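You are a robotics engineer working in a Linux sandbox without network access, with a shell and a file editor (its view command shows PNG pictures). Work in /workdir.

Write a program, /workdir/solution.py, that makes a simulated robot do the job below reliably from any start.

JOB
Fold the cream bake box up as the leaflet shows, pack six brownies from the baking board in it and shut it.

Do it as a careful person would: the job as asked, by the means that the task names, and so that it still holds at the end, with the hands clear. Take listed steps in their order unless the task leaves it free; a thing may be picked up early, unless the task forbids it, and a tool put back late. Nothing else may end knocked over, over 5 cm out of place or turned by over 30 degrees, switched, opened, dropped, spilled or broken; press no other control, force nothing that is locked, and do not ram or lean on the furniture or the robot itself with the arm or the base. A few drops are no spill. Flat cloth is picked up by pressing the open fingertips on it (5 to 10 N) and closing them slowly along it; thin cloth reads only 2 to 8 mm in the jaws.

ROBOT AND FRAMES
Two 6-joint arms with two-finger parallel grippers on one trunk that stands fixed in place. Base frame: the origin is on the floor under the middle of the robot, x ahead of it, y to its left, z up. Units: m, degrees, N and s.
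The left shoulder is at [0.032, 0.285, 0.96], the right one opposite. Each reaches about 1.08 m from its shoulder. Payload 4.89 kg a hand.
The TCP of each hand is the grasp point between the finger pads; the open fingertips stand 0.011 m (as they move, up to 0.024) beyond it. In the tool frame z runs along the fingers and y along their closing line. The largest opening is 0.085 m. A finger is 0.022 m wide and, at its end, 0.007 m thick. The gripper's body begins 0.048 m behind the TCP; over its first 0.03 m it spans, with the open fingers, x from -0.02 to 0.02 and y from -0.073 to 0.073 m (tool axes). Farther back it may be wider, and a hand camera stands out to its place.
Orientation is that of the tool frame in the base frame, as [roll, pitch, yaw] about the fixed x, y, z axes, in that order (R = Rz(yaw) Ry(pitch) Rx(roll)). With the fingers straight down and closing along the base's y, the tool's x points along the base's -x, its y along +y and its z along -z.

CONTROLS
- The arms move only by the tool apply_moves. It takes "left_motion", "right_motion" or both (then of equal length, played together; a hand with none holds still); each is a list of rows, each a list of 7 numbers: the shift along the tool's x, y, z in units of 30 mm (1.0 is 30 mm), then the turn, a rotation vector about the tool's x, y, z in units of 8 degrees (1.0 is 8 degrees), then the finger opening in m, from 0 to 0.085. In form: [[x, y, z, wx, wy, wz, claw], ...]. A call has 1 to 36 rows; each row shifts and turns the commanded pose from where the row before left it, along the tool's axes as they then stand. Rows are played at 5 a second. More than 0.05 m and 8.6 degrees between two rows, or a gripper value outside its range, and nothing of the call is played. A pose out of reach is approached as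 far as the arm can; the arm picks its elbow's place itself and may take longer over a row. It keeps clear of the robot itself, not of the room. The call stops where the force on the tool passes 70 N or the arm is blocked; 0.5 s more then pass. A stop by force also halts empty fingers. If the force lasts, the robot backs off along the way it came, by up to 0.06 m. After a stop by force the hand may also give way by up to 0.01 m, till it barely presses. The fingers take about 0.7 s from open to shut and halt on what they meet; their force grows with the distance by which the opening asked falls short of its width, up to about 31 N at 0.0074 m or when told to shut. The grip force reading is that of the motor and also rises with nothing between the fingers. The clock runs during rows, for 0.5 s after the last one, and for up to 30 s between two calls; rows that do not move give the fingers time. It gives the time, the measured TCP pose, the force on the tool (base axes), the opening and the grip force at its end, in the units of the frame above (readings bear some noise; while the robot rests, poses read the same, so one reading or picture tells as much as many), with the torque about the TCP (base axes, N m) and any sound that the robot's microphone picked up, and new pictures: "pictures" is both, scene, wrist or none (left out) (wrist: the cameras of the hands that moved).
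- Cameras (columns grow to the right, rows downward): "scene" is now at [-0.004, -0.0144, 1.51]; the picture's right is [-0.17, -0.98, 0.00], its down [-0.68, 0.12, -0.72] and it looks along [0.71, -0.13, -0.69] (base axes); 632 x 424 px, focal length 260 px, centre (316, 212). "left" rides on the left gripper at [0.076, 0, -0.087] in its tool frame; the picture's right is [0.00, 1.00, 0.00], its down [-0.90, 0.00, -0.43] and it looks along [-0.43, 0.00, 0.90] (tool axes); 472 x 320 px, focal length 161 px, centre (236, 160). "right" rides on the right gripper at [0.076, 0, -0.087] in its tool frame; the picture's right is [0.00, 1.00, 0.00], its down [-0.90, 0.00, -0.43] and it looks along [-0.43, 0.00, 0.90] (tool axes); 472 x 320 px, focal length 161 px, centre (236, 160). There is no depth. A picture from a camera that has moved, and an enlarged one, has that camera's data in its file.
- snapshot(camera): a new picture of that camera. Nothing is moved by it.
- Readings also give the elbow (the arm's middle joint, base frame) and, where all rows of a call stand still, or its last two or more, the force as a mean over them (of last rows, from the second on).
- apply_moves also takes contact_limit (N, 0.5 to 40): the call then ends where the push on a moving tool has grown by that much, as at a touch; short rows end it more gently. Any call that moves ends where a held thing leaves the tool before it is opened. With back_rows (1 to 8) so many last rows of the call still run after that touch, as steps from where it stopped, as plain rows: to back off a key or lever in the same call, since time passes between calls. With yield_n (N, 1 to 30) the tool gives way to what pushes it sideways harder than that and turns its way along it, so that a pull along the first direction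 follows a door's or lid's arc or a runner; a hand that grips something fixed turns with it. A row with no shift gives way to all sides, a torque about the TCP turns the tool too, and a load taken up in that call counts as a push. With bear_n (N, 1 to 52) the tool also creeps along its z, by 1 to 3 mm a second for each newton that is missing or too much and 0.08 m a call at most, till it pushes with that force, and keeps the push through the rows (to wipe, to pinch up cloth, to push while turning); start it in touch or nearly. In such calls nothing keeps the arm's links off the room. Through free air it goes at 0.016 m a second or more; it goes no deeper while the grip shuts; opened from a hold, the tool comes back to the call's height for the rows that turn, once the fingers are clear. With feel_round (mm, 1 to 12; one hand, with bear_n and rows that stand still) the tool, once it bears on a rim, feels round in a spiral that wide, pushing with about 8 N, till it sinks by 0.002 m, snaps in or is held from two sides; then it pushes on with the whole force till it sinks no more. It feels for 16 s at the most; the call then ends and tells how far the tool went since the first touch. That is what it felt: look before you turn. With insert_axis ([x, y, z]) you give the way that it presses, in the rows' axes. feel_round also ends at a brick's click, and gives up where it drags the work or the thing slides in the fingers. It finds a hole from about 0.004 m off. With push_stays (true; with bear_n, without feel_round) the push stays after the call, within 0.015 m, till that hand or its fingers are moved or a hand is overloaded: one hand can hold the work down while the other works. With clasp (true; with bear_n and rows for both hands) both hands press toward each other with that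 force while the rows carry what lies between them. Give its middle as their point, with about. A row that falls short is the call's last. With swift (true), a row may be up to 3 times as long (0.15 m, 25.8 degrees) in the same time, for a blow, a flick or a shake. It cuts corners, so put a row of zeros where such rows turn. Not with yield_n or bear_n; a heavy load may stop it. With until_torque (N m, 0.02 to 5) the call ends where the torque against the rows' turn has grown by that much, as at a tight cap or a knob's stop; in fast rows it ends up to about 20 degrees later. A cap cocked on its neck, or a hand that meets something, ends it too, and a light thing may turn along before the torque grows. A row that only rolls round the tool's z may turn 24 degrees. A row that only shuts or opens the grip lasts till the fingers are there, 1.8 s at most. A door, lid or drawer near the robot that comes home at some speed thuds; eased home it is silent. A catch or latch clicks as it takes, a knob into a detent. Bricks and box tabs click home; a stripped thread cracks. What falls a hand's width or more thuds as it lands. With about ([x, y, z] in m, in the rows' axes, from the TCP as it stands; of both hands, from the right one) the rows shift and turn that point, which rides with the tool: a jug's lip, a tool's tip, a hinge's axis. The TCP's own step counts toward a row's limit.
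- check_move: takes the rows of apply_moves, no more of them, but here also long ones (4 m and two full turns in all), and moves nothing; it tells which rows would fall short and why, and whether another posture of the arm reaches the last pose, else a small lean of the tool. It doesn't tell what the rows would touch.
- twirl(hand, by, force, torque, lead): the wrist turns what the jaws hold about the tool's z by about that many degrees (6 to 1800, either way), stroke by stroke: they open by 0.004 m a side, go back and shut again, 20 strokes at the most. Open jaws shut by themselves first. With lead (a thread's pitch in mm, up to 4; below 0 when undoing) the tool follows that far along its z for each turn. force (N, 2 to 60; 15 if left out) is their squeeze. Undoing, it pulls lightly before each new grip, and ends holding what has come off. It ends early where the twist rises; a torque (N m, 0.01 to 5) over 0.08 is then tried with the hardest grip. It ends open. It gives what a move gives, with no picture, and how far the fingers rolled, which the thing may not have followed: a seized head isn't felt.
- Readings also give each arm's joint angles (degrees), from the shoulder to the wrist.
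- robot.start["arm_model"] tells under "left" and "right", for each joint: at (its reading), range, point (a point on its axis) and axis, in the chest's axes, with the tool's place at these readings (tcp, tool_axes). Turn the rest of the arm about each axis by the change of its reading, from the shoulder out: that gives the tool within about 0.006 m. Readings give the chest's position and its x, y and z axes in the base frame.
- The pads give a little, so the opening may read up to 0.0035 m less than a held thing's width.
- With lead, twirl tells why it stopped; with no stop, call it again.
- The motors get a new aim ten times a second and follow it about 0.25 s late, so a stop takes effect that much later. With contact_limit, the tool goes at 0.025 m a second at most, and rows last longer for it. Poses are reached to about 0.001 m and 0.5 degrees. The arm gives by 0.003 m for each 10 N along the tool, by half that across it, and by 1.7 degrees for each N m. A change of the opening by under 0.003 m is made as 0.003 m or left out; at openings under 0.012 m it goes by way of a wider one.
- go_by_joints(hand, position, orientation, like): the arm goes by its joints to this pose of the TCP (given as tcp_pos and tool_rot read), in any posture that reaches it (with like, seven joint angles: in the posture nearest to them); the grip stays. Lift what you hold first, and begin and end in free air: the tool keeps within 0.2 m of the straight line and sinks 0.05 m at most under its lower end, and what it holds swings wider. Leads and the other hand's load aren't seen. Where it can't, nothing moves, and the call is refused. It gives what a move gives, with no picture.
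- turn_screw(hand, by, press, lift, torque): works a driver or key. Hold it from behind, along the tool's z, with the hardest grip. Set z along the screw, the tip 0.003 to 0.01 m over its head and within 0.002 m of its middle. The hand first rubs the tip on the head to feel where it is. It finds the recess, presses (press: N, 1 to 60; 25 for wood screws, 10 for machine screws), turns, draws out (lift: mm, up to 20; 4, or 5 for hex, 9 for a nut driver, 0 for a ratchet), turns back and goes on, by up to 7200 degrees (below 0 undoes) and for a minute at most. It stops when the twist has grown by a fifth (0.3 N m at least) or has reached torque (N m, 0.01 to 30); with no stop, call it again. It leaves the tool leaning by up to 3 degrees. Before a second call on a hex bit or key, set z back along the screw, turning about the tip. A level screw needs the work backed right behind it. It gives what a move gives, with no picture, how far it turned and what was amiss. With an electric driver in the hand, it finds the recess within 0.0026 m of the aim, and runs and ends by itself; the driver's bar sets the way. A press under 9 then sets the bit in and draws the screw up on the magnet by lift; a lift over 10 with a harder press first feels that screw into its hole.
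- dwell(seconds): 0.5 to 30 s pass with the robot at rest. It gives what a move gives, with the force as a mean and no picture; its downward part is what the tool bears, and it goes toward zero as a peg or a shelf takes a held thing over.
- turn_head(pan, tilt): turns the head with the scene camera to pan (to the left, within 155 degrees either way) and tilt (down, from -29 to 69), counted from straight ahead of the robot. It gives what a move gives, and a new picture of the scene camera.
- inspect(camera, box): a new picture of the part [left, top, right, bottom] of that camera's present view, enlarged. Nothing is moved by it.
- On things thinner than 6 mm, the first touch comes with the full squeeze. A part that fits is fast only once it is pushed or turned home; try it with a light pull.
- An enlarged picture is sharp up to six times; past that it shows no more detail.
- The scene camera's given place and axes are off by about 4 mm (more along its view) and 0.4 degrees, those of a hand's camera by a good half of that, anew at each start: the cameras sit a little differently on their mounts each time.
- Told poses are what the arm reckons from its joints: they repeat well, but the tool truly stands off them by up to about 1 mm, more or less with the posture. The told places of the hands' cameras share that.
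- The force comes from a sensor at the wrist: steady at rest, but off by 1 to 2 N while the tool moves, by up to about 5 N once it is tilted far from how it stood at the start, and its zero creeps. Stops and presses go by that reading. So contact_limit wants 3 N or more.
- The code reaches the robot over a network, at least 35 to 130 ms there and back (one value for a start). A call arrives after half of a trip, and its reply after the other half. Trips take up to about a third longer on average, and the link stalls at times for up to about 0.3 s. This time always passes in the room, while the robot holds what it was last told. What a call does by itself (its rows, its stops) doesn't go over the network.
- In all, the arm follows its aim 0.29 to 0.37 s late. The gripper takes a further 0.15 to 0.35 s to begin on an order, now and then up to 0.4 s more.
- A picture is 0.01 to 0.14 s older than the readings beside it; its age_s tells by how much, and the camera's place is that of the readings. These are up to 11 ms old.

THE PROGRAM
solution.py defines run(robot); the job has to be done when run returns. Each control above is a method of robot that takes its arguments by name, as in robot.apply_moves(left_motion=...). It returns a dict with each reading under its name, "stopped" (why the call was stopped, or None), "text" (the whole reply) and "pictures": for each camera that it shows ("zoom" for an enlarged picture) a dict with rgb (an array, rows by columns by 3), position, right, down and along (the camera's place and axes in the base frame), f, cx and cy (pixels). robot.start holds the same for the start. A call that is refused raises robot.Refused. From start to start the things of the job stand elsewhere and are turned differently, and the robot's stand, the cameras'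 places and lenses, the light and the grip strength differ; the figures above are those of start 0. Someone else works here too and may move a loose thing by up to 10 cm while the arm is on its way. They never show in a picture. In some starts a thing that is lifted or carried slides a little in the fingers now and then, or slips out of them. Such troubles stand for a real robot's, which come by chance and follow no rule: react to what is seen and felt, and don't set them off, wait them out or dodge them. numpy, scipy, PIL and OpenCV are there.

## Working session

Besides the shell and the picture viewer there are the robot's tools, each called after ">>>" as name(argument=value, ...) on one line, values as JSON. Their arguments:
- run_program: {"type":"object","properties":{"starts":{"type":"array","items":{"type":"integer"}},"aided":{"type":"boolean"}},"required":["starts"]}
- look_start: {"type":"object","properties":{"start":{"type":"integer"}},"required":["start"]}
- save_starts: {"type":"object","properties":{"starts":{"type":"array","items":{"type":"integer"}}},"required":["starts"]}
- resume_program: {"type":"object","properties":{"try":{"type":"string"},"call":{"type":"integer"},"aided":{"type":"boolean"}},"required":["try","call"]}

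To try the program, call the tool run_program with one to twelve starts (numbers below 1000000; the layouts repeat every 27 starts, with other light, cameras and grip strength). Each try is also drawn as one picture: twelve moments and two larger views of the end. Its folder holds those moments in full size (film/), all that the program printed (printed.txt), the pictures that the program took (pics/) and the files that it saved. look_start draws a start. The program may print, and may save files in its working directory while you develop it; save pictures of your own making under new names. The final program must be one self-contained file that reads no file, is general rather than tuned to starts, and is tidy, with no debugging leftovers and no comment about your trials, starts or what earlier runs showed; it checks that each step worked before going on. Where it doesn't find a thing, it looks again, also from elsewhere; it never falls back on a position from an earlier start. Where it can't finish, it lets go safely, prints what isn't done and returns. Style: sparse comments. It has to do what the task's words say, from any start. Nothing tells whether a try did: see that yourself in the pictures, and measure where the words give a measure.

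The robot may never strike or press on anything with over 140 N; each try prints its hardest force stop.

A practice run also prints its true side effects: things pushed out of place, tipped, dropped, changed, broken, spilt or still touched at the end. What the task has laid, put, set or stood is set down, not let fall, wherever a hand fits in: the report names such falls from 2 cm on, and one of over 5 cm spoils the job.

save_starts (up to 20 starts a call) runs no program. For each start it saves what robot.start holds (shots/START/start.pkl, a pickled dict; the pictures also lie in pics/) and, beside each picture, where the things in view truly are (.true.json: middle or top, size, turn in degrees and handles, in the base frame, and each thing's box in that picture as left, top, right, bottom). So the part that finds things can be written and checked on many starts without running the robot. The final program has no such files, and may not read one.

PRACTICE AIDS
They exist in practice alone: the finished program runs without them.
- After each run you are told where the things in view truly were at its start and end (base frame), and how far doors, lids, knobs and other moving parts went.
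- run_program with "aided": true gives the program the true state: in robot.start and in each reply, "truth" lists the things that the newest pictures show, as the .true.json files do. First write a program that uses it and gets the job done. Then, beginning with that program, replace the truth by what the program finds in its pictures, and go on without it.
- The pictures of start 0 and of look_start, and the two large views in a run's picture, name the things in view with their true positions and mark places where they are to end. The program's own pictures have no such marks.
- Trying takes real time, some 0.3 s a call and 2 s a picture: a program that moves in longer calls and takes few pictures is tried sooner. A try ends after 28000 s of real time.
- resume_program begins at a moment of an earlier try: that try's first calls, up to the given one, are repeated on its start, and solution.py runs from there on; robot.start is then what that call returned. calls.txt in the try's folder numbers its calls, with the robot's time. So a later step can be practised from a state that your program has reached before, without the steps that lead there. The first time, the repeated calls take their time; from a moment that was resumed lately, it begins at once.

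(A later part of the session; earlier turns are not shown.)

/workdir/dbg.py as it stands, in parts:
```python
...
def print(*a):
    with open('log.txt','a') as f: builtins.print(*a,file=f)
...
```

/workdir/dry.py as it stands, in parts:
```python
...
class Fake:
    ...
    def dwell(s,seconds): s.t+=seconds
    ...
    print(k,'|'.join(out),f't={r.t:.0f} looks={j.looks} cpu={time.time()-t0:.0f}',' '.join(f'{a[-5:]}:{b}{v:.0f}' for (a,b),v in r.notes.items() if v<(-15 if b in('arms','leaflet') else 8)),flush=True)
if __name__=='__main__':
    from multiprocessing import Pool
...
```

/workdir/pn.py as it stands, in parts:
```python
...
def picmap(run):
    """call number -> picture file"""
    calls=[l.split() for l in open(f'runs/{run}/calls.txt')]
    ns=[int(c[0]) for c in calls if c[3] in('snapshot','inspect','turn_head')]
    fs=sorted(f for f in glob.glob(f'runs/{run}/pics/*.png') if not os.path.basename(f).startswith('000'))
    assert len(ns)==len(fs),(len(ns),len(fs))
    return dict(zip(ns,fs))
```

```bash
cd /workdir; cat src/f_pack.py
```

```text
    # ---- packing

    def in_box(self):
        return [at_frame(PACKED, self.frame.child(*place)) for place in self.packed]

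    def note_packed(self, brownie):
        self.packed.append((*self.frame.local(frame_of(brownie).origin)[:2], brownie['yaw'] - self.box['yaw']))

    def find_strays(self, picture):
        """Note the missing brownies that this picture shows."""
        for brownie in self.in_box() + self.brownies:
            picture.strike_out(brownie)
        self.brownies += find_brownies(picture, self.table, self.floor_at)[:6 - len(self.brownies) - len(self.packed)]

    def shows(self, picture, brownie):
        """Whether the picture bears out a brownie in the box, as far as its top is in clear view."""
        top = top_of(brownie)
        clear = (CARD.first_hit(self.box, picture.eye, top)[0] > 1) & (picture.read(1 - picture.grey, top) > 0.5)
        for other in self.in_box():
            clear &= np.isinf(BROWNIE.first_hit(other, picture.eye, top)[0]) | (other == brownie)
        return clear.sum() < 10 or picture.read(picture.brown, top[clear]).mean() > 0.5

    def measure_packed(self):
        """Take the places of the packed brownies anew from a close look."""
        for picture in self.from_above(self.frame.origin, 200):
            brownies, self.packed = self.in_box(), []
            for brownie in brownies:
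                self.note_packed(fit_brownie(brownie, picture, 12) or brownie)

    def count_brownies(self):
        """Make sure of the brownies in the box and on the board, and look farther for any that are missing."""
        def missing():
            return len(self.brownies) + len(self.packed) < 6

        if self.blocked:
            self.blocked = False
            self.measure_packed()
        self.park()
        picture = self.eyes.zoom(self.frame.world([(x, y, 0) for x, y in rectangle(-90, 90, -90, 90)]), 90)
        self.packed = [place for place, brownie in zip(self.packed, self.in_box()) if self.shows(picture, brownie)]
        self.find_goods()
        places = np.array([self.frame.origin, frame_of(self.board).origin])
        if missing():
            self.find_strays(self.beside_box(self.eyes.zoom(places, 260)))
        for place, height in zip(places[[0, 0, 1]], (200, 340, 340)):
            for picture in self.from_above(place, height) if missing() else []:
                self.find_strays(picture)

    def slots(self, across, others):
        """The next free place in each half of the box for a brownie that is held across this width."""
        box, length, slots = self.frame, 95 - across, []
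        taken = np.vstack([*map(BROWNIE.points, others), box.world([(0, 200, 0)])])
        for s in (1, -1):
            later = max(0, 2 - sum(s * box.local(frame_of(state).origin)[0] > 0 for state in filter(inside, others)))
            places = ((y, box.child(s * (across / 2 + 6.5), y + length / 2, -90), room) for room in range(7, 1, -1)
                      for y in range(FLAP_ROOM, 83 - length - later * (43 + room)))
            slots += itertools.islice(((y, place) for y, place, room in places
                                       if gap_to(taken, at_frame(self.box, place), (length, across)) >= room), 1)
        return [Frame(*place.origin[:2], TABLE + 3, place.yaw) for _, place in sorted(slots, key=lambda slot: slot[0])]

    def descent(self, take):
        return [self.raised(take + unit(take.p * (1, 1, 0)) * -60), take + 50 * UP]

    def ferry(self, start, end, lean, across, low=LOW):
        """The poses that carry a brownie: low over the table, higher only where the box's wall is near."""
        poses, swing = [], end.yaw - start.yaw
        for t in np.linspace(0, 1, 2 + int(max(np.linalg.norm(end.origin - start.origin) / 25, abs(swing) / 8))):
            x, y, _ = start.origin + (end.origin - start.origin) * t
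            near = gap_to(vec(x, y, 0), self.box, (176, 186)) < 80
            spot = Frame(x, y, HIGH if near else low, start.yaw + swing * t)
            poses.append(brownie_grip(spot, lean, across - SQUEEZE))
        return poses

    def packing_way(self, brownie):
        """The hand, the grip's frames on the brownie and in the box, its lean and its width; or None."""
        others = [state for state in self.brownies + self.in_box() if state is not brownie]
        things = np.vstack([CARD.points(self.box), *map(BROWNIE.points, others)])
        for across, extra in ((52, 0), (43, 90)):
            options = self.slots(across, others), (12, 0, 20, 27), (RIGHT, LEFT), (0, 180), (0, -180, 180)
            for slot, lean, hand, spin, flip in itertools.product(*options):
                end, lean = slot.child(0, 0, spin), lean * cos(spin)
                start = Frame(*frame_of(brownie).origin, end.yaw + wrap(brownie['yaw'] + extra - end.yaw, 180) + flip)
                take, put = brownie_grip(start, lean, across + 14), brownie_grip(end, lean, across + 4)
                if abs(start.yaw - end.yaw) < 200 and min(hand_gap(take, things), hand_gap(put, things)) > 0.5:
                    path = [*self.descent(take), take, *self.ferry(start, end, lean, across), put, self.raised(put)]
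                    if self.hands.could(hand, path):
                        return hand, start, end, lean, across

    def hover_over(self, brownie):
        """Bring a hand over the brownie and look closely; returns the way to pack it."""
        for _ in range(3):
            way = self.packing_way(brownie)
            if not way:
                raise Trouble('there is no way to take a brownie into the box')
            hand, start, end, lean, across = way
            self.park(OTHER[hand])
            _, hover = self.reach([(hand, self.descent(brownie_grip(start, lean, across + 14)))])
            self.hands.go({hand: hover})
            seen = fit_brownie(brownie, self.eyes.snap(hand), 15)
            if not seen:
                raise Trouble('the brownie is not where it was')
            shift, swing = distance(seen, brownie), wrap(seen['yaw'] - brownie['yaw'], 180)
            brownie.update(seen)
            if shift < 7 and abs(swing) < 12:
                return hand, Frame(*frame_of(seen).origin, start.yaw + swing), end, lean, across
        raise Trouble('the brownie does not stay in place')

    def lower(self, hand, spot, lean, across):
        """Lower the held brownie till it stands on the spot."""
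        down = brownie_grip(spot, lean, across - SQUEEZE) + 1.5 * UP
        try:
            self.hands.go({hand: slow(10, [down])}, guard=4)
        except Trouble:
            if self.hands.pose(hand).p[2] > down.p[2] + 13:
                self.blocked = True
                raise Trouble('something is in the way of the brownie')

    def release(self, hand, across):
        self.hands.go({hand: [self.hands.aim[hand].opened(across + 4)] * 2})

    def draw_out(self, hand):
        self.hands.go({hand: slow(15, [self.hands.aim[hand] + 62 * UP])})

    def put_back(self, hand, start, end, lean, across):
        """Take a brownie that is on its way to the box back to where it stood."""
        path = self.ferry(start, end, lean, across, HIGH)
        here = np.argmin([np.linalg.norm(pose.p[:2] - self.hands.aim[hand].p[:2]) for pose in path])
        with contextlib.suppress(Trouble):
            self.hands.go({hand: slow(30, [path[here], path[here], *path[here::-1]])})
            self.lower(hand, start, lean, across)
        self.release(hand, across)
        self.draw_out(hand)

    def straighten(self, hand, slot, across):
        """Look at the brownie between the open jaws; if it has slid in them, shift it to its slot."""
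        brownie, picture = at_frame(PACKED, slot.child(0, 0, 90 * (across < 50))), self.eyes.snap(hand)
        if not self.shows(picture, brownie):
            return
        seen = settle_brownie(brownie, picture, {'x': 6, 'y': 6, 'yaw': 2})
        off = slot.local(frame_of(seen).origin)[0] if seen and seen['support'] > 0.55 else 0
        if abs(off) > 4:
            loose = self.hands.aim[hand]
            tight, shift = loose.opened(across - SQUEEZE), -off * slot.R[:, 0]
            self.hands.go({hand: [tight, tight, *slow(3, [tight + shift]), loose + shift, loose + shift]})
        self.note_packed(brownie)

    def pack_one(self, brownie):
        hands = self.hands
        hand, start, end, lean, across = way = self.hover_over(brownie)
        take, path = brownie_grip(start, lean, across + 14), self.ferry(start, end, lean, across)
        hands.go({hand: [take + 28 * UP]})
        hands.go({hand: [take]}, guard=4)
        try:
            hands.go({hand: [brownie_grip(start, lean, across - SQUEEZE)] * 2})
            hands.go({hand: [*slow(12, path[:1]), *slow(30, path[1:]), *slow(8, [path[-1] + UP * -16])]})
            held = hands.holds(hand)
            if held:
                self.check_box()
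                self.lower(hand, end, lean, across)
        except Trouble:
            self.put_back(*way)
            raise
        self.release(hand, across)
        if not held:
            raise Trouble('the brownie has slipped out of the fingers')
        self.straighten(hand, end, across)
        self.draw_out(hand)

    def pack(self):
        def all_packed():
            self.count_brownies()
            return len(self.packed) >= 6

        def rounds(brownie):
            return sum(distance(brownie, other) < 15 for other in failures) // 2

        def turn_of(brownie):
            return not inside(brownie), rounds(brownie), -np.hypot(brownie['x'], brownie['y'] + 420)

        def step(_):
            for brownie in sorted(self.brownies, key=turn_of):
                if not (inside(brownie) and rounds(brownie)) and self.packing_way(brownie):
                    failures.append(brownie)
                    self.pack_one(brownie)
                    return failures.pop()
                if inside(brownie):
                    return self.note_packed(brownie)
            raise Trouble('no brownie that can be packed is to be seen')

        failures = []
        self.move_box(125, 90)
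        self.repeat('packing', all_packed, step, 16)

    # ---- shutting

    def bend_back_wall(self, _):
        """Crease the back wall upright while the box is held down by a side wall."""
        def ways(hand):
            start = self.box['back'] + self.box['lid'] * 0.75 - 6
            return lambda box: self.lid_ways(box, [hand], 101, (55, 68), start)

        def rim(hand):
            return -86.5 * side_of(self.frame, self.table, hand), -45, 53

        hand = next((hand for hand in (RIGHT, LEFT) if any(self.teams(self.frame, ways(hand), rim(hand)))), RIGHT)
        self.fold(ways(hand), rim(hand), {'back': 45, 'lid': 3}, {'back': (10, 75), 'lid': (-10, 30)})
        self.unpin()

    def tuck_wings(self, _):
        """Both hands press the wings in and draw the lid over by them, till they are inside the side walls."""
        strokes = {}
        for hand in HANDS:
            stroke = wing_stroke(self.frame, side_of(self.frame, self.table, hand), self.box['back'], self.box['lid'],
                                 min(self.box[wing] for wing in WINGS))
            _, strokes[hand] = self.reach([(hand, stroke)])
        self.check_box()
        self.expect({'back': 90, 'lid': 60, **dict.fromkeys(WINGS, 88)}, LID_RANGES)
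        self.hands.go(strokes)
        self.park()
        self.look()

    def press_lid(self, _):
        """One hand pushes the lid down while the other steers its flap in behind the front wall."""
        def steer_ways(hand):
            s = side_of(self.frame, self.table, hand)
            return [(hand, way) for lean in (0.3, 0.15)
                    for way in either_way(steer_stroke(self.frame, s, lean), -self.table.R[:, 0])]

        def push_ways():
            for hand in (RIGHT, LEFT):
                if any(self.could(*way) for way in steer_ways(OTHER[hand])):
                    stroke = push_stroke(self.frame, side_of(self.frame, self.table, hand), min(self.box['lid'], 70))
                    yield from ((hand, way) for way in either_way(stroke, -self.table.R[:, 0]))

        pusher, (touch, first, *lower) = self.approach(push_ways())
        self.hands.go({pusher: [touch, first]})
        self.hands.pressing = {pusher: first}
        guide, steer = self.reach(steer_ways(OTHER[pusher]))
        self.hands.go({guide: steer[:3]})
        self.hands.go({guide: steer[3:5], pusher: lower[:2]})
        self.hands.pressing = {pusher: lower[1]}
        self.hands.go({guide: steer[5:]})
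        self.hands.pressing = {}
        self.expect({'back': 90, 'lid': 91, 'flap': 90}, {'back': (80, 95), 'lid': (50, 95)}, (0, -130, 50))
        self.hands.go({pusher: lower[2:-1]}, guard=15)
        self.hands.go({pusher: lower[-1:] * 25})
        self.lid_home = self.hands.pose(pusher).p[2] - lower[-1].p[2] < 11
        self.hands.go({pusher: slow(8, [lower[-1] + 30 * UP])})
        self.park()
        self.robot.dwell(seconds=5)
        self.look()

    def shut(self):
        def tucked():
            return self.box['back'] > 80 and min(self.box[wing] for wing in WINGS) > 68

        def home():
            return self.lid_home and self.box['back'] + self.box['lid'] > 172

        self.repeat('bending the back wall', lambda: self.box['back'] > 33, self.bend_back_wall)
        self.repeat('tucking the wings in', tucked, self.tuck_wings)
        self.repeat('shutting the lid', home, self.press_lid)


def run(robot):
    job = Job(robot)
    steps = [('find the blank and the brownies', job.survey), ('fold the sides up', job.fold_sides),
             ('fold the ears in', job.fold_ears), ('roll the front wall', job.fold_front),
             ('lock the front wall', job.seat_front), ("fold the lid's flap and wings", job.fold_lid_flaps),
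             ('raise the lid', job.raise_lid), ('pack the brownies', job.pack), ('shut the box', job.shut)]
    for k, (name, step) in enumerate(steps):
        try:
            step()
        except (Trouble, robot.Refused) as trouble:
            print(f'Stopped: {trouble}. Not done: {", ".join(name for name, _ in steps[k:])}.')
            with contextlib.suppress(Trouble, robot.Refused):
                job.let_go()
            return
    print('The box is folded, packed with six brownies and shut.')
```

```bash
cd /workdir; cat pn.py; for s in 115 119 122 114 120; do echo "== $s"; awk '{printf "%s%s ", ($4=="apply_moves"?"m":($4=="check_move"?"c":($4=="snapshot"?"S":($4=="inspect"?"i":$4)))), ($4=="snapshot"?"["$1"]":"")}' runs/057_start$s/calls.txt | tr -d ' ' | tail -c 420; echo; done; ls runs/057_start115/pics | wc -l; ls runs/057_start115/pics | tail -30 | tr '\n' ' '
```

```text
import glob,re,os
def picmap(run):
    """call number -> picture file"""
    calls=[l.split() for l in open(f'runs/{run}/calls.txt')]
    ns=[int(c[0]) for c in calls if c[3] in('snapshot','inspect','turn_head')]
    fs=sorted(f for f in glob.glob(f'runs/{run}/pics/*.png') if not os.path.basename(f).startswith('000'))
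    assert len(ns)==len(fs),(len(ns),len(fs))
    return dict(zip(ns,fs))
== 115
mS[174]icmimmmmmicmimmmimmS[194]iccccmimmmmmimcccmimmicmmmmiccmmmimmmcccmimmicmmmimmmcccmimmicmmmmimmmmS[266]icmimmmmmimimS[280]imcmmS[286]mmmmmmmmmimimS[300]imcmmS[306]mmmmmimmS[315]mmimS[320]imcmmS[326]mmmmimmS[334]mmimS[339]imcmmS[345]mmmmimmS[353]mmimS[358]imcmmS[364]mmmmimmS[372]mmimS[377]imcmmS[383]mmmmimmS[391]mmimS[396]imcmmS[402]mmmmimmS[410]mmimS[415]icmcccmimmicmmmmimmcmcmimmmicmimcmmmmmmmmdwellmcmS[461]mi
== 119
immmcccmimmicmmmmimmmmS[274]icmimmmmmimimS[288]imcmmS[294]mmmmmmmmmimimS[308]imcmmS[314]mmmmmmmmmimimS[328]imcmmS[334]mmmmmmmmmimimS[348]imcmmS[354]mmmmimmS[362]mmimS[367]imcmmS[373]mmmmimmS[381]mmimS[386]imcmmS[392]mmmmimmS[400]mmimS[405]imcmmS[411]mmmmimmS[419]mmimS[424]imcmmS[430]mmmmimmS[438]mmimS[443]iimcmS[449]mmimS[454]imcmmS[460]mmmmimmS[468]mmimS[473]icmcccmimmicmmmmimmmcmcmimmmicmimcmmmmmmmmdwellmcmS[520]mi
== 122
mimcccmimmicmmmmimmmcccmimmicmmmimmmcccmimmicmmmimmmcccmimmicmmmmimmmmS[278]icmimmmmmimimS[292]imcmmS[298]mmmmimmS[306]mmimS[311]imcmmS[317]mmmmmmmmmmimimS[332]imcmmS[338]mmmmimmS[346]mmimS[351]imcmmS[357]mmmmmmmmmimimS[371]imcmmS[377]mmmmimmS[385]mmimS[390]imcmmS[396]mmmmimmS[404]mmimS[409]imcmmS[415]mmmmimmS[423]mmimS[428]imcmmS[434]mmmmimmS[442]mmmimS[448]icmcccmimmicmmmmmimmmcmcmimmmicmimcmmmmmmmmdwellmcmS[496]mi
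== 114
micmmmimmmcccmimmicmmmmimmmmS[265]icmimmmmmimimS[279]imcmmS[285]mmmmmmmmmimimS[299]iimcmS[305]mmcmmS[311]mmmmimmS[319]mmimS[324]imcmmS[330]mmmmimmS[338]mmimS[343]imcmmS[349]mmmmimmS[357]mmimS[362]imcmmS[368]mmmmimmS[376]mmimS[381]imcmmS[387]mmmmmmmmmimimS[401]iimcmS[407]mmimS[412]imcmmS[418]mcmmS[423]mcmmS[428]mmmimimS[436]imcmmS[442]mmmmmimmS[451]mmimS[456]icmcccmimmicmmmmimmmcmcmimmmicmimcmmmmmmmmdwellmcmS[503]mimi
== 120
iccmmmmiccmmmmmmmcmS[166]mimmS[171]icmimmmmmicmimmmimmS[191]iccccmimmmmmimcccmimmicmmmmiccmmmimmmcccmimmicmmmimmmcccmimmicmmmmimmmmS[263]icmimmmmmimimS[277]imcmmS[283]mmmmimmS[291]mmimS[296]imcmmS[302]mmmmimmS[310]mmimS[315]imcmmS[321]mmmmimmS[329]mmimS[334]imcmmS[340]mmmmmimmS[349]mmimS[354]imcmmS[360]mmmmmimmS[369]mmimS[374]imcmmS[380]mmmmimmS[388]mmimS[393]icmcccmimmicmmmmimmmcmcmimmmicmimcmmmmmmmmdwellmcmS[440]mi
238
438_zoom.json 438_zoom.png 443_right.json 443_right.png 448_zoom.json 448_zoom.png 451_right.json 451_right.png 454_zoom.json 454_zoom.png 456_scene.json 456_scene.png 457_zoom.json 457_zoom.png 464_zoom.json 464_zoom.png 467_zoom.json 467_zoom.png 473_zoom.json 473_zoom.png 481_zoom.json 481_zoom.png 485_zoom.json 485_zoom.png 488_zoom.json 488_zoom.png 504_right.json 504_right.png 506_zoom.json 506_zoom.png 
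```

```bash
cd /workdir; cat > mp.py <<'E'
import sys,cv2,numpy as np
from pn import picmap
def tile(run,ns,w=400,h=280):
    m=picmap(run); out=[]
    for n in ns:
        im=cv2.imread(m[n]); s=min(w/im.shape[1],h/im.shape[0]); im=cv2.resize(im,None,fx=s,fy=s,interpolation=cv2.INTER_AREA)
        t=np.zeros((h,w,3),np.uint8); t[:im.shape[0],:im.shape[1]]=im
        cv2.putText(t,f'{run[-3:]} #{n}',(5,18),0,.55,(0,255,255),2); out.append(t)
    return out
if __name__=='__main__':
    cols=int(sys.argv[1]); ts=[]
    for a in sys.argv[2:]:
        run,ns=a.split(':'); ts+=tile(run,[int(x) for x in ns.split(',')])
    while len(ts)%cols: ts.append(ts[0]*0)
    cv2.imwrite('pics/mp.png',np.vstack([np.hstack(ts[i:i+cols]) for i in range(0,len(ts),cols)]))
E
python3 mp.py 4 057_start115:281,286,301,306 057_start119:289,294,309,314,329,334,349,354 057_start122:312,317,333,338; for s in 115:286:300 119:294:308 122:317:332 114:285:299; do IFS=: read a b c <<< $s; sed -n "${b},${c}p" runs/057_start$a/calls.txt | awk '{printf "%s:%s%s ",$1,$2,substr($4,1,1)}'; echo; done
```

```text
286:572.8s 287:573.8a 288:575.7a 289:577.6a 290:580.6a 291:583.1a 292:584.7a 293:586.4a 294:587.5a 295:592.1a 296:592.2i 297:593.5a 298:593.6i 299:594.7a 300:594.8s 
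294:586.8s 295:587.8a 296:589.6a 297:590.7a 298:592.1a 299:595.4a 300:596.7a 301:598.4a 302:599.5a 303:605.1a 304:605.1i 305:606.3a 306:606.4i 307:607.5a 308:607.5s 
317:619.1s 318:620.1a 319:621.8a 320:623.5a 321:624.2a 322:625.7a 323:628.8a 324:630.2a 325:631.9a 326:633.0a 327:637.4a 328:637.5i 329:638.6a 330:638.6i 331:639.7a 332:639.8s 
285:572.1s 286:573.0a 287:574.8a 288:575.8a 289:580.2a 290:581.1a 291:582.6a 292:584.2a 293:585.3a 294:589.8a 295:589.9i 296:591.0a 297:591.1i 298:592.1a 299:592.2s 
```

View /workdir/pics/mp.png

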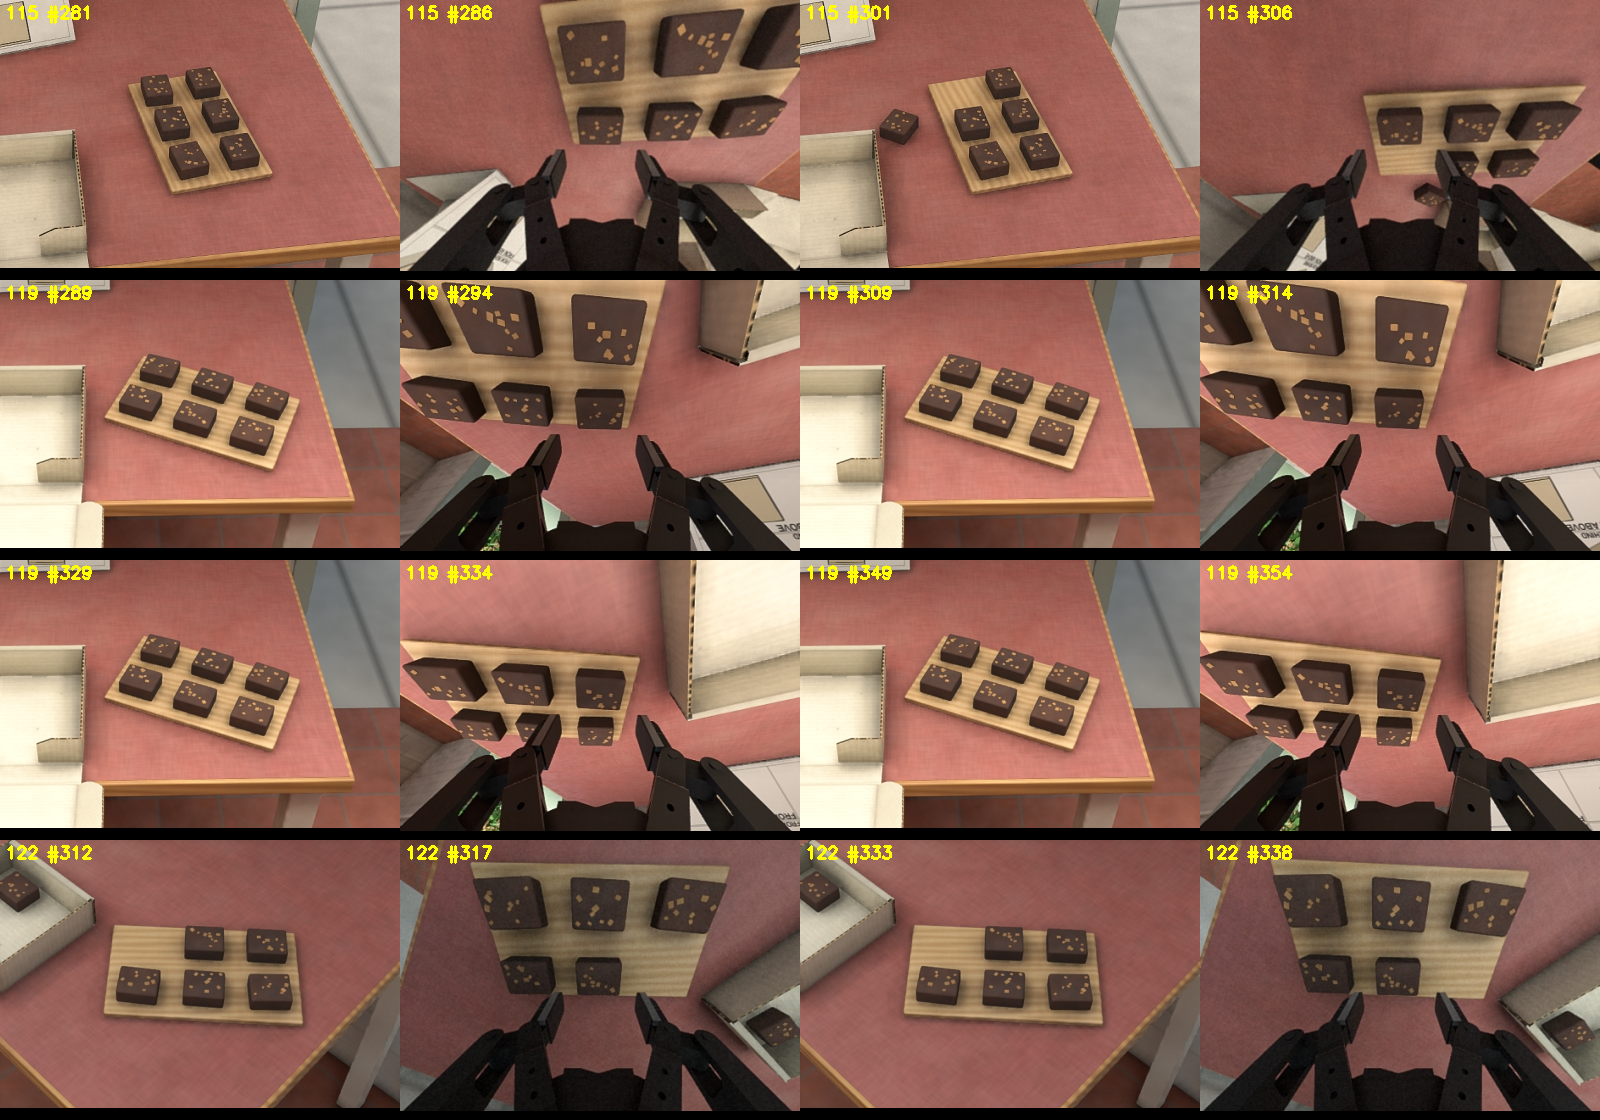

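```bash
cd /workdir; python3 - <<'E'
from pn import picmap
m=picmap('057_start120'); print([ (n,f.split('_')[-1][:-4]) for n,f in m.items() if n>275])
E
python3 mp.py 4 057_start120:283,291,302,310,321,329,340,349,360,369,380,388,391,440,442; sed -n "277,392p" runs/057_start120/calls.txt | awk '{printf "%s:%.1f%s ",$1,$2-p,substr($4,1,1); p=$2; if($4=="snapshot")print ""}'
```

```text
[(277, 'scene'), (278, 'zoom'), (283, 'right'), (288, 'zoom'), (291, 'right'), (294, 'zoom'), (296, 'scene'), (297, 'zoom'), (302, 'right'), (307, 'zoom'), (310, 'right'), (313, 'zoom'), (315, 'scene'), (316, 'zoom'), (321, 'right'), (326, 'zoom'), (329, 'right'), (332, 'zoom'), (334, 'scene'), (335, 'zoom'), (340, 'right'), (346, 'zoom'), (349, 'right'), (352, 'zoom'), (354, 'scene'), (355, 'zoom'), (360, 'right'), (366, 'zoom'), (369, 'right'), (372, 'zoom'), (374, 'scene'), (375, 'zoom'), (380, 'right'), (385, 'zoom'), (388, 'right'), (391, 'zoom'), (393, 'scene'), (394, 'zoom'), (401, 'zoom'), (404, 'zoom'), (410, 'zoom'), (418, 'zoom'), (422, 'zoom'), (425, 'zoom'), (440, 'right'), (442, 'zoom')]
277:563.3s 
278:0.7i 279:2.3a 280:0.1c 281:5.1a 282:1.2a 283:0.1s 
284:0.9a 285:1.7a 286:1.1a 287:4.0a 288:0.1i 289:2.4a 290:1.5a 291:0.0s 
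292:1.7a 293:5.7a 294:0.1i 295:1.0a 296:0.1s 
297:0.7i 298:1.8a 299:0.1c 300:4.7a 301:1.2a 302:0.1s 
303:1.1a 304:1.8a 305:1.9a 306:3.2a 307:0.1i 308:2.4a 309:1.5a 310:0.0s 
311:1.7a 312:4.8a 313:0.1i 314:1.1a 315:0.1s 
316:0.6i 317:1.9a 318:0.1c 319:5.1a 320:1.2a 321:0.1s 
322:1.7a 323:1.8a 324:1.6a 325:4.7a 326:0.1i 327:2.4a 328:1.4a 329:0.1s 
330:1.6a 331:4.9a 332:0.0i 333:1.1a 334:0.1s 
335:0.6i 336:1.8a 337:0.1c 338:4.3a 339:1.4a 340:0.0s 
341:1.8a 342:2.6a 343:1.8a 344:1.4a 345:3.7a 346:0.0i 347:2.5a 348:1.4a 349:0.1s 
350:1.6a 351:4.5a 352:0.0i 353:1.1a 354:0.1s 
355:0.6i 356:1.5a 357:0.0c 358:3.9a 359:1.4a 360:0.1s 
361:0.9a 362:1.8a 363:1.6a 364:0.8a 365:4.9a 366:0.1i 367:2.3a 368:1.3a 369:0.0s 
370:1.7a 371:4.7a 372:0.0i 373:1.1a 374:0.1s 
375:0.6i 376:1.4a 377:0.1c 378:4.3a 379:1.3a 380:0.1s 
381:0.9a 382:1.7a 383:1.1a 384:4.1a 385:0.0i 386:2.4a 387:1.5a 388:0.0s 
389:1.7a 390:4.4a 391:0.1i 392:1.1a 
```

View /workdir/pics/mp.png

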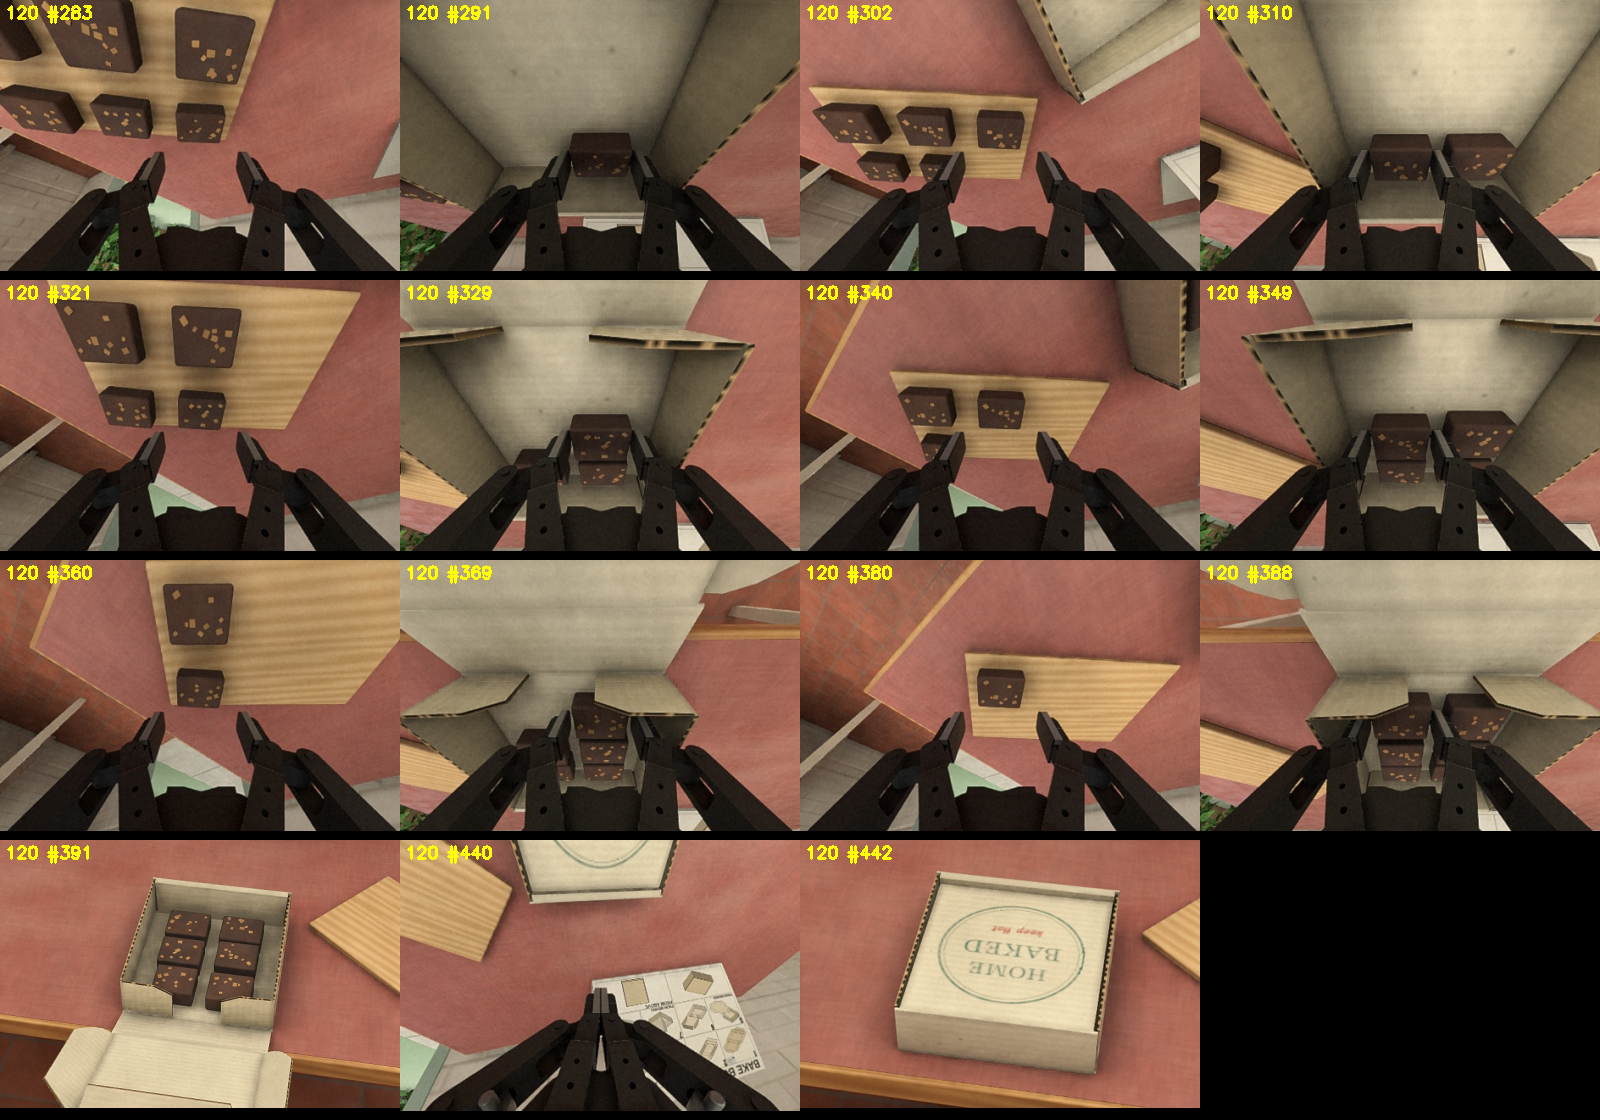

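```bash
cd /workdir; cat > solution.py <<'E'
def run(robot):
    r=robot.start
    print(r['text'][:900])
    for k in range(2):
        r=robot.dwell(seconds=.5); print({k:r[k] for k in r if k.endswith(('gap','grasp_force','wrist_force'))})
E
```

```text
(no output)
```

>>> resume_program(try="057_start120", call=364)

```text
start 120: the program ran to its end; ended at 698 s after 2 calls; force stops 0; side effects: bake brownie1 broken; bake brownie1 is still touched; picture: runs/058_start120/film.png
truly, at the start (base frame, m): cream bake box middle [0.865, 0.316, 0.741], turned 24.0 degrees; brownie middle [0.89, -0.079, 0.761], turned -38.0 degrees; cream bake box inside top [0.864, 0.318, 0.743], turned 24.0 degrees; brownie middle [0.779, -0.092, 0.761], turned -41.0 degrees; brownie middle [0.724, -0.155, 0.761], turned -41.0 degrees; brownie middle [0.836, -0.141, 0.761], turned -43.0 degrees; brownie middle [0.833, -0.029, 0.761], turned -41.0 degrees; brownie middle [0.782, -0.204, 0.761], turned -45.0 degrees; baking board middle [0.807, -0.117, 0.745], turned -41.0 degrees; cream bake box left side middle [0.762, 0.271, 0.741], turned to 0.0 degrees (shut 90.0, open 0.0); cream bake box left back ear middle [0.715, 0.378, 0.741], turned to 0.0 degrees (shut 90.0, open 0.0); cream bake box left front ear middle [0.81, 0.164, 0.741], turned to -0.0 degrees (shut 90.0, open 0.0)
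truly, at the end (base frame, m): cream bake box middle [0.742, 0.139, 0.741], turned 90.0 degrees; brownie middle [0.789, 0.174, 0.754], turned 0.0 degrees; cream bake box inside top [0.741, 0.139, 0.743], turned 90.0 degrees; brownie middle [0.789, 0.107, 0.754], turned 0.0 degrees; brownie middle [0.74, 0.174, 0.754], turned 0.0 degrees; brownie middle [0.743, 0.106, 0.754], turned 0.0 degrees; brownie middle [0.724, -0.155, 0.761], turned -41.0 degrees; brownie middle [0.783, -0.205, 0.771], turned -46.0 degrees; baking board middle [0.807, -0.117, 0.745], turned -41.0 degrees; cream bake box left side middle [0.743, 0.053, 0.767], turned to 90.2 degrees (shut 90.0, open 0.0); cream bake box left front ear middle [0.831, 0.082, 0.767], turned to 89.6 degrees (shut 90.0, open 0.0); cream bake box left back ear middle [0.653, 0.081, 0.767], turned to 87.8 degrees (shut 90.0, open 0.0); cream bake box wall top middle [0.831, 0.14, 0.792], turned to 93.9 degrees (shut 90.0, open 0.0); cream bake box inner wall middle [0.827, 0.14, 0.767], turned to 85.3 degrees (shut 90.0, open 0.0); cream bake box front wall middle [0.834, 0.14, 0.767], turned to 89.5 degrees (shut 90.0, open 0.0); cream bake box left lid wing middle [0.524, 0.042, 0.805], turned to 41.5 degrees (shut 90.0, open 0.0)
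truly, parts that move: cream bake box left side turns from 90 (shut) to 0 (open) degrees: 0 at the start, 0 to 153.6 on the way, 90.2 at the end; cream bake box left back ear turns from 90 (shut) to 0 (open) degrees: 0 at the start, -53.9 to 88 on the way, 87.8 at the end; cream bake box left front ear turns from 90 (shut) to 0 (open) degrees: -0 at the start, -54 to 90 on the way, 89.6 at the end; cream bake box left lid wing turns from 90 (shut) to 0 (open) degrees: 0 at the start, 0 to 41.6 on the way, 41.5 at the end; cream bake box lid flap turns from 90 (shut) to 0 (open) degrees: 0 at the start, 0 to 151.9 on the way, 91.9 at the end; cream bake box lid turns from 90 (shut) to 0 (open) degrees: 0 at the start, 0 to 12.1 on the way, 12.1 at the end; cream bake box back wall turns from 90 (shut) to 0 (open) degrees: -0 at the start, -0 to 22.2 on the way, 21.7 at the end; cream bake box right lid wing turns from 90 (shut) to 0 (open) degrees: 0 at the start, 0 to 41.4 on the way, 41.4 at the end
time_s: 695.4
left_tcp_pos: [0.521, 0.5792, 1.0195]
left_tool_rot: [-179.9, -0.2, -179.8]
left_wrist_force: [0.3, -0.3, 0.6]
left_moment: [0.03, 0.03, 0.01]
left_finger_gap: 0.03
left_grasp_force: 0.1
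left_joint angles: [-35.0, -0.3, 0.0, 108.6, 108.1, 90.0, -34.8]
left_elbow: [0.062, 0.4128, 1.3852]
right_tcp_pos: [0.7801, -0.2015, 0.7962]
right_tool_rot: [179.8, 12.0, 134.4]
right_wrist_force: [-0.2, 0.2, -0.7]
right_moment: [-0.03, -0.08, -0.06]
right_finger_gap: 0.0464
right_grasp_force: 1.1
right_joint angles: [9.8, 45.8, 0.0, 81.1, 134.0, 99.7, 54.7]
right_elbow: [0.3591, -0.3611, 1.256]
right joints allow a turn about the tool's z of: [120.0, -230.0]
chest position: [0.0002, -0.0001, 0.96]
chest axes: [[1.0, 0.0, -0.0001], [0.0, 1.0, 0.0], [0.0001, 0.0, 1.0]]
head pan, tilt: [9.7, 42.9]
stopped in row 2 (right hand): the held thing left the tool; the commanded pose is now the meas
{'left_wrist_force': [0.4, -0.3, 0.5], 'left_finger_gap': 0.03, 'left_grasp_force': 0.0, 'right_wrist_force': [-0.1, 0.1, -0.8], 'right_finger_gap': 0.0464, 'right_grasp_force': 0.9}
{'left_wrist_force': [0.2, -0.7, 0.6], 'left_finger_gap': 0.03, 'left_grasp_force': 0.0, 'right_wrist_force': [-0.2, 0.1, -0.8], 'right_finger_gap': 0.0464, 'right_grasp_force': 0.9}
```

```bash
cd /workdir; cp final_055.py solution.py
python3 - <<'E'
import glob,re
for run in sorted(glob.glob('runs/054_*')+glob.glob('runs/057_*')):
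    calls=[l.split() for l in open(run+'/calls.txt')]
    s=''.join({'apply_moves':'m','check_move':'c','snapshot':'S','inspect':'i'}.get(c[3],'x') for c in calls)
    t=[float(c[1]) for c in calls]
    out=[]
    for m in re.finditer(r'cmmS(m{4,})',s):
        a=m.start(1)
        if t[a]<450: continue
        out.append('/'.join(f'{t[k]-t[k-1]:.1f}' for k in range(a+2,min(m.end(1),a+5))))
    print(run[5:],' '.join(out))
E
grep -h "left the\|: left;\|): left" runs/05[23]_*/log.txt runs/048_*/log.txt | cut -c1-120 | awk '{print $1}' | tr '\n' ' ' | cut -c1-1500
```

```text
054_start100 1.6/4.2 2.1/1.5/4.1 1.1/3.9 1.1/4.6 1.1/4.5 1.7/0.7/4.3
054_start101 1.8/3.8 1.8/3.0 1.2/4.1 1.8/3.1 1.8/4.7 1.8/3.7
054_start102 1.8/3.7 1.8/2.7/2.0 1.1/3.8 2.7/3.8 1.8/3.8 1.1/1.2/3.5 1.8/4.0
054_start103 1.1/3.8 1.7/1.4/3.6 1.1/3.7 1.9/3.5 1.2/4.3 1.8/4.2 1.8/4.2
054_start104 1.6/0.6/4.0 1.6/3.1 1.1/1.1/3.9 1.6/4.4 1.1/3.6 1.7/5.0 1.7/4.1
054_start105 1.6/4.5 1.1/0.8/4.3 1.9/0.9/4.2 1.1/3.4 1.1/0.9/4.8 1.1/4.8 1.0/1.1/4.5 1.1/4.9
054_start106 1.1/4.0 1.3/0.8/3.9 1.6/0.7/3.7 1.1/5.0 1.8/0.7/3.2 1.6/2.0/2.8 1.1/4.0 1.1/4.2
054_start107 1.2/3.7 2.2/3.7 1.9/3.9 1.8/0.9/3.6 1.8/4.0 1.8/3.6
054_start108 1.1/5.2 1.2/4.2 1.1/1.1/5.1 1.2/1.1/5.1 1.2/1.0/5.2 1.9/1.0/5.5 1.1/3.6 2.1/1.3/0.9 1.9/4.1
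054_start109 1.8/4.2 2.1/4.4 1.1/3.8 1.8/4.0 1.8/3.6 1.9/3.3
054_start110 1.9/4.6 1.2/4.1 1.9/3.9/1.0 1.8/5.0 1.2/4.6 1.2/4.8
054_start111 1.1/3.3 1.8/0.7/4.0 1.1/4.6 1.0/2.8 1.0/4.9 1.7/4.0
057_start112 1.9/5.4 1.8/4.4 2.2/1.0/4.2 1.1/5.2 1.9/5.2 1.2/4.0
057_start113 
057_start114 1.0/4.4/0.9 2.5/2.3 1.1/3.7 1.6/4.5 1.6/3.7 1.1/3.6/1.7 1.3/0.8/4.2
057_start115 1.9/3.0/2.5 1.9/1.0/4.9 1.8/3.9 1.9/4.3 1.8/4.6 2.1/4.3 1.2/4.6
057_start116 1.6/1.1/4.1 1.1/4.2 1.1/4.6 1.7/3.4 1.7/3.6 1.0/3.9 1.0/5.1
057_start117 1.8/5.9 1.9/4.9 2.0/5.6 1.9/4.8 1.8/6.0 1.8/5.0
057_start118 2.0/3.9 1.8/4.1 1.7/5.3 1.1/3.5 1.7/4.5 1.1/4.7
057_start119 1.1/1.4/3.3 1.1/1.1/3.3 1.8/0.7/3.7 1.8/3.8 1.8/3.9 1.7/5.1 1.7/3.7 1.7/4.9 1.7/3.9
057_start120 1.1/4.0 1.9/3.2 1.6/4.7 1.8/1.4/3.7 1.6/0.8/4.9 1.1/4.1
057_start121 1.8/4.1 1.2/3.3 1.7/4.6 1.8/3.5 1.7/5.0 1.2/3.9
057_start122 1.6/3.9 1.7/0.7/1.5 1.1/3.8 1.1/1.2/3.4 1.0/4.1 1.7/4.6 1.1/4.6 1.1/4.8
057_start123 1.8/5.3 1.1/4.6 1.8/5.6 1.8/4.6 1.8/5.5 2.0/4.6
#38 #55 #115 #210 #261 #67 #105 #181 #219 #223 #312 #328 #345 #54 #98 #120 #162 #297 #313 #330 #358 #474 #518 #54 #127 #188 #230 #325 #341 #358 #424 #38 #55 #93 #115 #156 #298 #315 #332 #384 #404 #443 #507 #46 #83 #121 #144 #185 #302 #318 #335 #458 #536 #38 #55 #93 #115 #153 #156 #222 #255 #54 #92 #114 #155 #220 #236 #253 #328 #428 #457 #54 #92 #114 #155 #226 #242 #259 #306 #403 #442 #54 #92 #114 #140 #156 #222 #239 #256 #54 #92 #111 #115 #156 #221 #237 #254 #54 #92 #114 #155 #226 #242 #259 #305 #355 #61 #99 #121 #149 #172 #232 #248 #264 #281 #316 #54 #92 #114 #155 #221 #237 #254 #453 #54 #92 #114 #156 #227 #243 #260 #339 #54 #92 #114 #152 #156 #221 #237 #254 #281 #326 #454 #39 #56 #94 #116 #159 #224 #240 #257 #346 #386 #414 #54 #92 #114 #155 #221 #238 #255 #283 #302 #322 #363 #402 #443 #54 #92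 #114 #155 #220 #236 #253 #300 #414 #55 #93 #115 #156 #221 #237 #254 #404 #54 #92 #114 #155 #220 #236 #253 #319 #357 #405 #45 #62 #100 #122 #163 #228 #244 #261 #365 #366 #432 #54 #92 #114 #154 #157 #223 #239 #256 #406 #54 #92 #114 #146 #156 #221 #237 #252 #255 #282 #406 #60 #98 #120 #158 #162 #227 #243 #260 #374 #394 #422 #38 #55 #93 #115 #153 #157 #222 #238 #255 #405 #61 #99 #121 #149 #172 #231 #247 #264 #281 #308 #329 #348 #369 #375 #390 #410 #431 #38 #55 #93 #115 #157 #223 #239 #256 #406 
```

```bash
cd /workdir; sed -n 1,125p src/a_geometry.py; cat slip2.py | head -60
```

```text
"""Fold the bake box, pack six brownies in it and shut it. Lengths are in mm, angles in degrees."""
import contextlib
import functools
import itertools
import re

import cv2
import numpy as np
from scipy.spatial.transform import Rotation

LEFT, RIGHT = 'left', 'right'
HANDS = (LEFT, RIGHT)
OTHER = {LEFT: RIGHT, RIGHT: LEFT}
SIDE = {LEFT: 1, RIGHT: -1}
X, Y, UP = np.eye(3)
DOWN = np.diag([-1.0, 1.0, -1.0])


class Trouble(Exception):
    """A step did not go as planned."""


def vec(*values):
    return np.array(values, float)


def unit(v):
    return np.asarray(v, float) / np.linalg.norm(v, axis=-1, keepdims=True)


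def sin(angle):
    return np.sin(np.radians(angle))


def cos(angle):
    return np.cos(np.radians(angle))


def wrap(angle, period=360):
    return (angle + period / 2) % period - period / 2


def span(start, end, step):
    return np.linspace(start, end, int(abs(end - start) / step) + 2)[1:]


def turn(axis, angle):
    x, y, z = axis
    k = np.array([[0, -z, y], [z, 0, -x], [-y, x, 0]]) / np.sqrt(x * x + y * y + z * z)
    return np.eye(3) + sin(angle) * k + (1 - cos(angle)) * k @ k


def axes(along, closing):
    z = unit(along)
    y = unit(closing - z * (z @ closing))
    return np.column_stack([np.cross(y, z), y, z])


def finger_reach(gap):
    """How far the fingertips stand beyond the TCP."""
    return np.sqrt(57.5 ** 2 - (gap / 2 - 5.5) ** 2) - 33


class Pose:
    """A tool pose with the finger gap, and the pace (mm a row) at which the hand goes there."""

    def __init__(self, p, R, gap, pace=45):
        self.p, self.R, self.gap, self.pace = np.asarray(p, float), R, float(gap), pace

    def __add__(self, shift):
        return Pose(self.p + shift, self.R, self.gap, self.pace)

    def opened(self, gap):
        return Pose(self.p, self.R, gap, self.pace)

    def rolled(self):
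        return Pose(self.p, self.R * (-1, -1, 1), self.gap, self.pace)


class Frame:
    def __init__(self, x, y, z, yaw):
        self.origin, self.yaw, self.R = vec(x, y, z), yaw, turn(UP, yaw)

    def world(self, points):
        return self.origin + np.asarray(points, float) @ self.R.T

    def local(self, points):
        return (np.asarray(points, float) - self.origin) @ self.R

    def child(self, x, y, yaw):
        return Frame(*self.world((x, y, 0)), self.yaw + yaw)

    def tool(self, tip, R, gap=0):
        """The pose that puts the fingertips at tip; tip and R are given in this frame."""
        R = self.R @ R
        return Pose(self.world(tip) - R[:, 2] * finger_reach(gap), R, gap)


def slow(pace, poses):
    return [Pose(pose.p, pose.R, pose.gap, pace) for pose in poses]


def between(a, b, step, angle):
    swing = Rotation.from_matrix(a.R.T @ b.R).as_rotvec()
    rows = max(np.linalg.norm(b.p - a.p) / step, np.degrees(np.linalg.norm(swing)) / angle)
    parts = np.linspace(0, 1, max(1, int(np.ceil(rows - 1e-6))) + 1)[1:]
    turns = Rotation.from_rotvec(np.outer(parts, swing)).as_matrix()
    return [Pose(a.p + (b.p - a.p) * t, a.R @ R, b.gap) for t, R in zip(parts, turns)]



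def run(robot):
    np.set_printoptions(suppress=True,precision=1,linewidth=200,legacy='1.25')
    R0=dict(robot.start); r=robot.dwell(seconds=.5) if 'right_tcp_pos' not in R0 else R0
    def pose(r): return Pose(vec(*r['right_tcp_pos'])*1000,Rotation.from_euler('xyz',r['right_tool_rot'],degrees=True).as_matrix(),r['right_finger_gap']*1000)
    aim=[pose(r)]
    def go(path):
        path=[p for a,b in zip([aim[0],*path],path) for p in between(a,b,b.pace,8)]; rows=[]
        for a,b in zip([aim[0],*path],path):
            rows.append([float(v) for v in (*a.R.T@(b.p-a.p)/30,*Rotation.from_matrix(a.R.T@b.R).as_rotvec(degrees=True)/8,b.gap/1000)])
        r=robot.apply_moves(right_motion=rows); aim[0]=path[-1] if not r['stopped'] else pose(r).opened(path[-1].gap)
        return r
    def tell(tag,r):
        q=robot.snapshot(camera='right'); p=pose(r)
        bs=[(p.R.T@(vec(*b['centre'])*1000-p.p),b) for b in q['truth'] if b['name']=='brownie']
        o,b=min(bs,key=lambda x:np.linalg.norm(x[0])) if bs else (None,{})
        print(tag,'t',r['time_s'],'gap %.1f'%p.gap,'grip',r['right_grasp_force'],'F',r['right_wrist_force'],'z %.0f'%p.p[2],'rel',o,b.get('size'),(r['stopped'] or '')[:60])
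    a=aim[0]
    for g in GAP:
        go([a.opened(66)]*2); r=go([a.opened(g)]*2); tell(f'g{g}',r); tell('  lift',go(slow(12,[a.opened(g)+32*UP]))); go(slow(10,[a.opened(g)+1*UP]))
    go([a.opened(66)]*3); go([a.opened(66)+80*UP])
```

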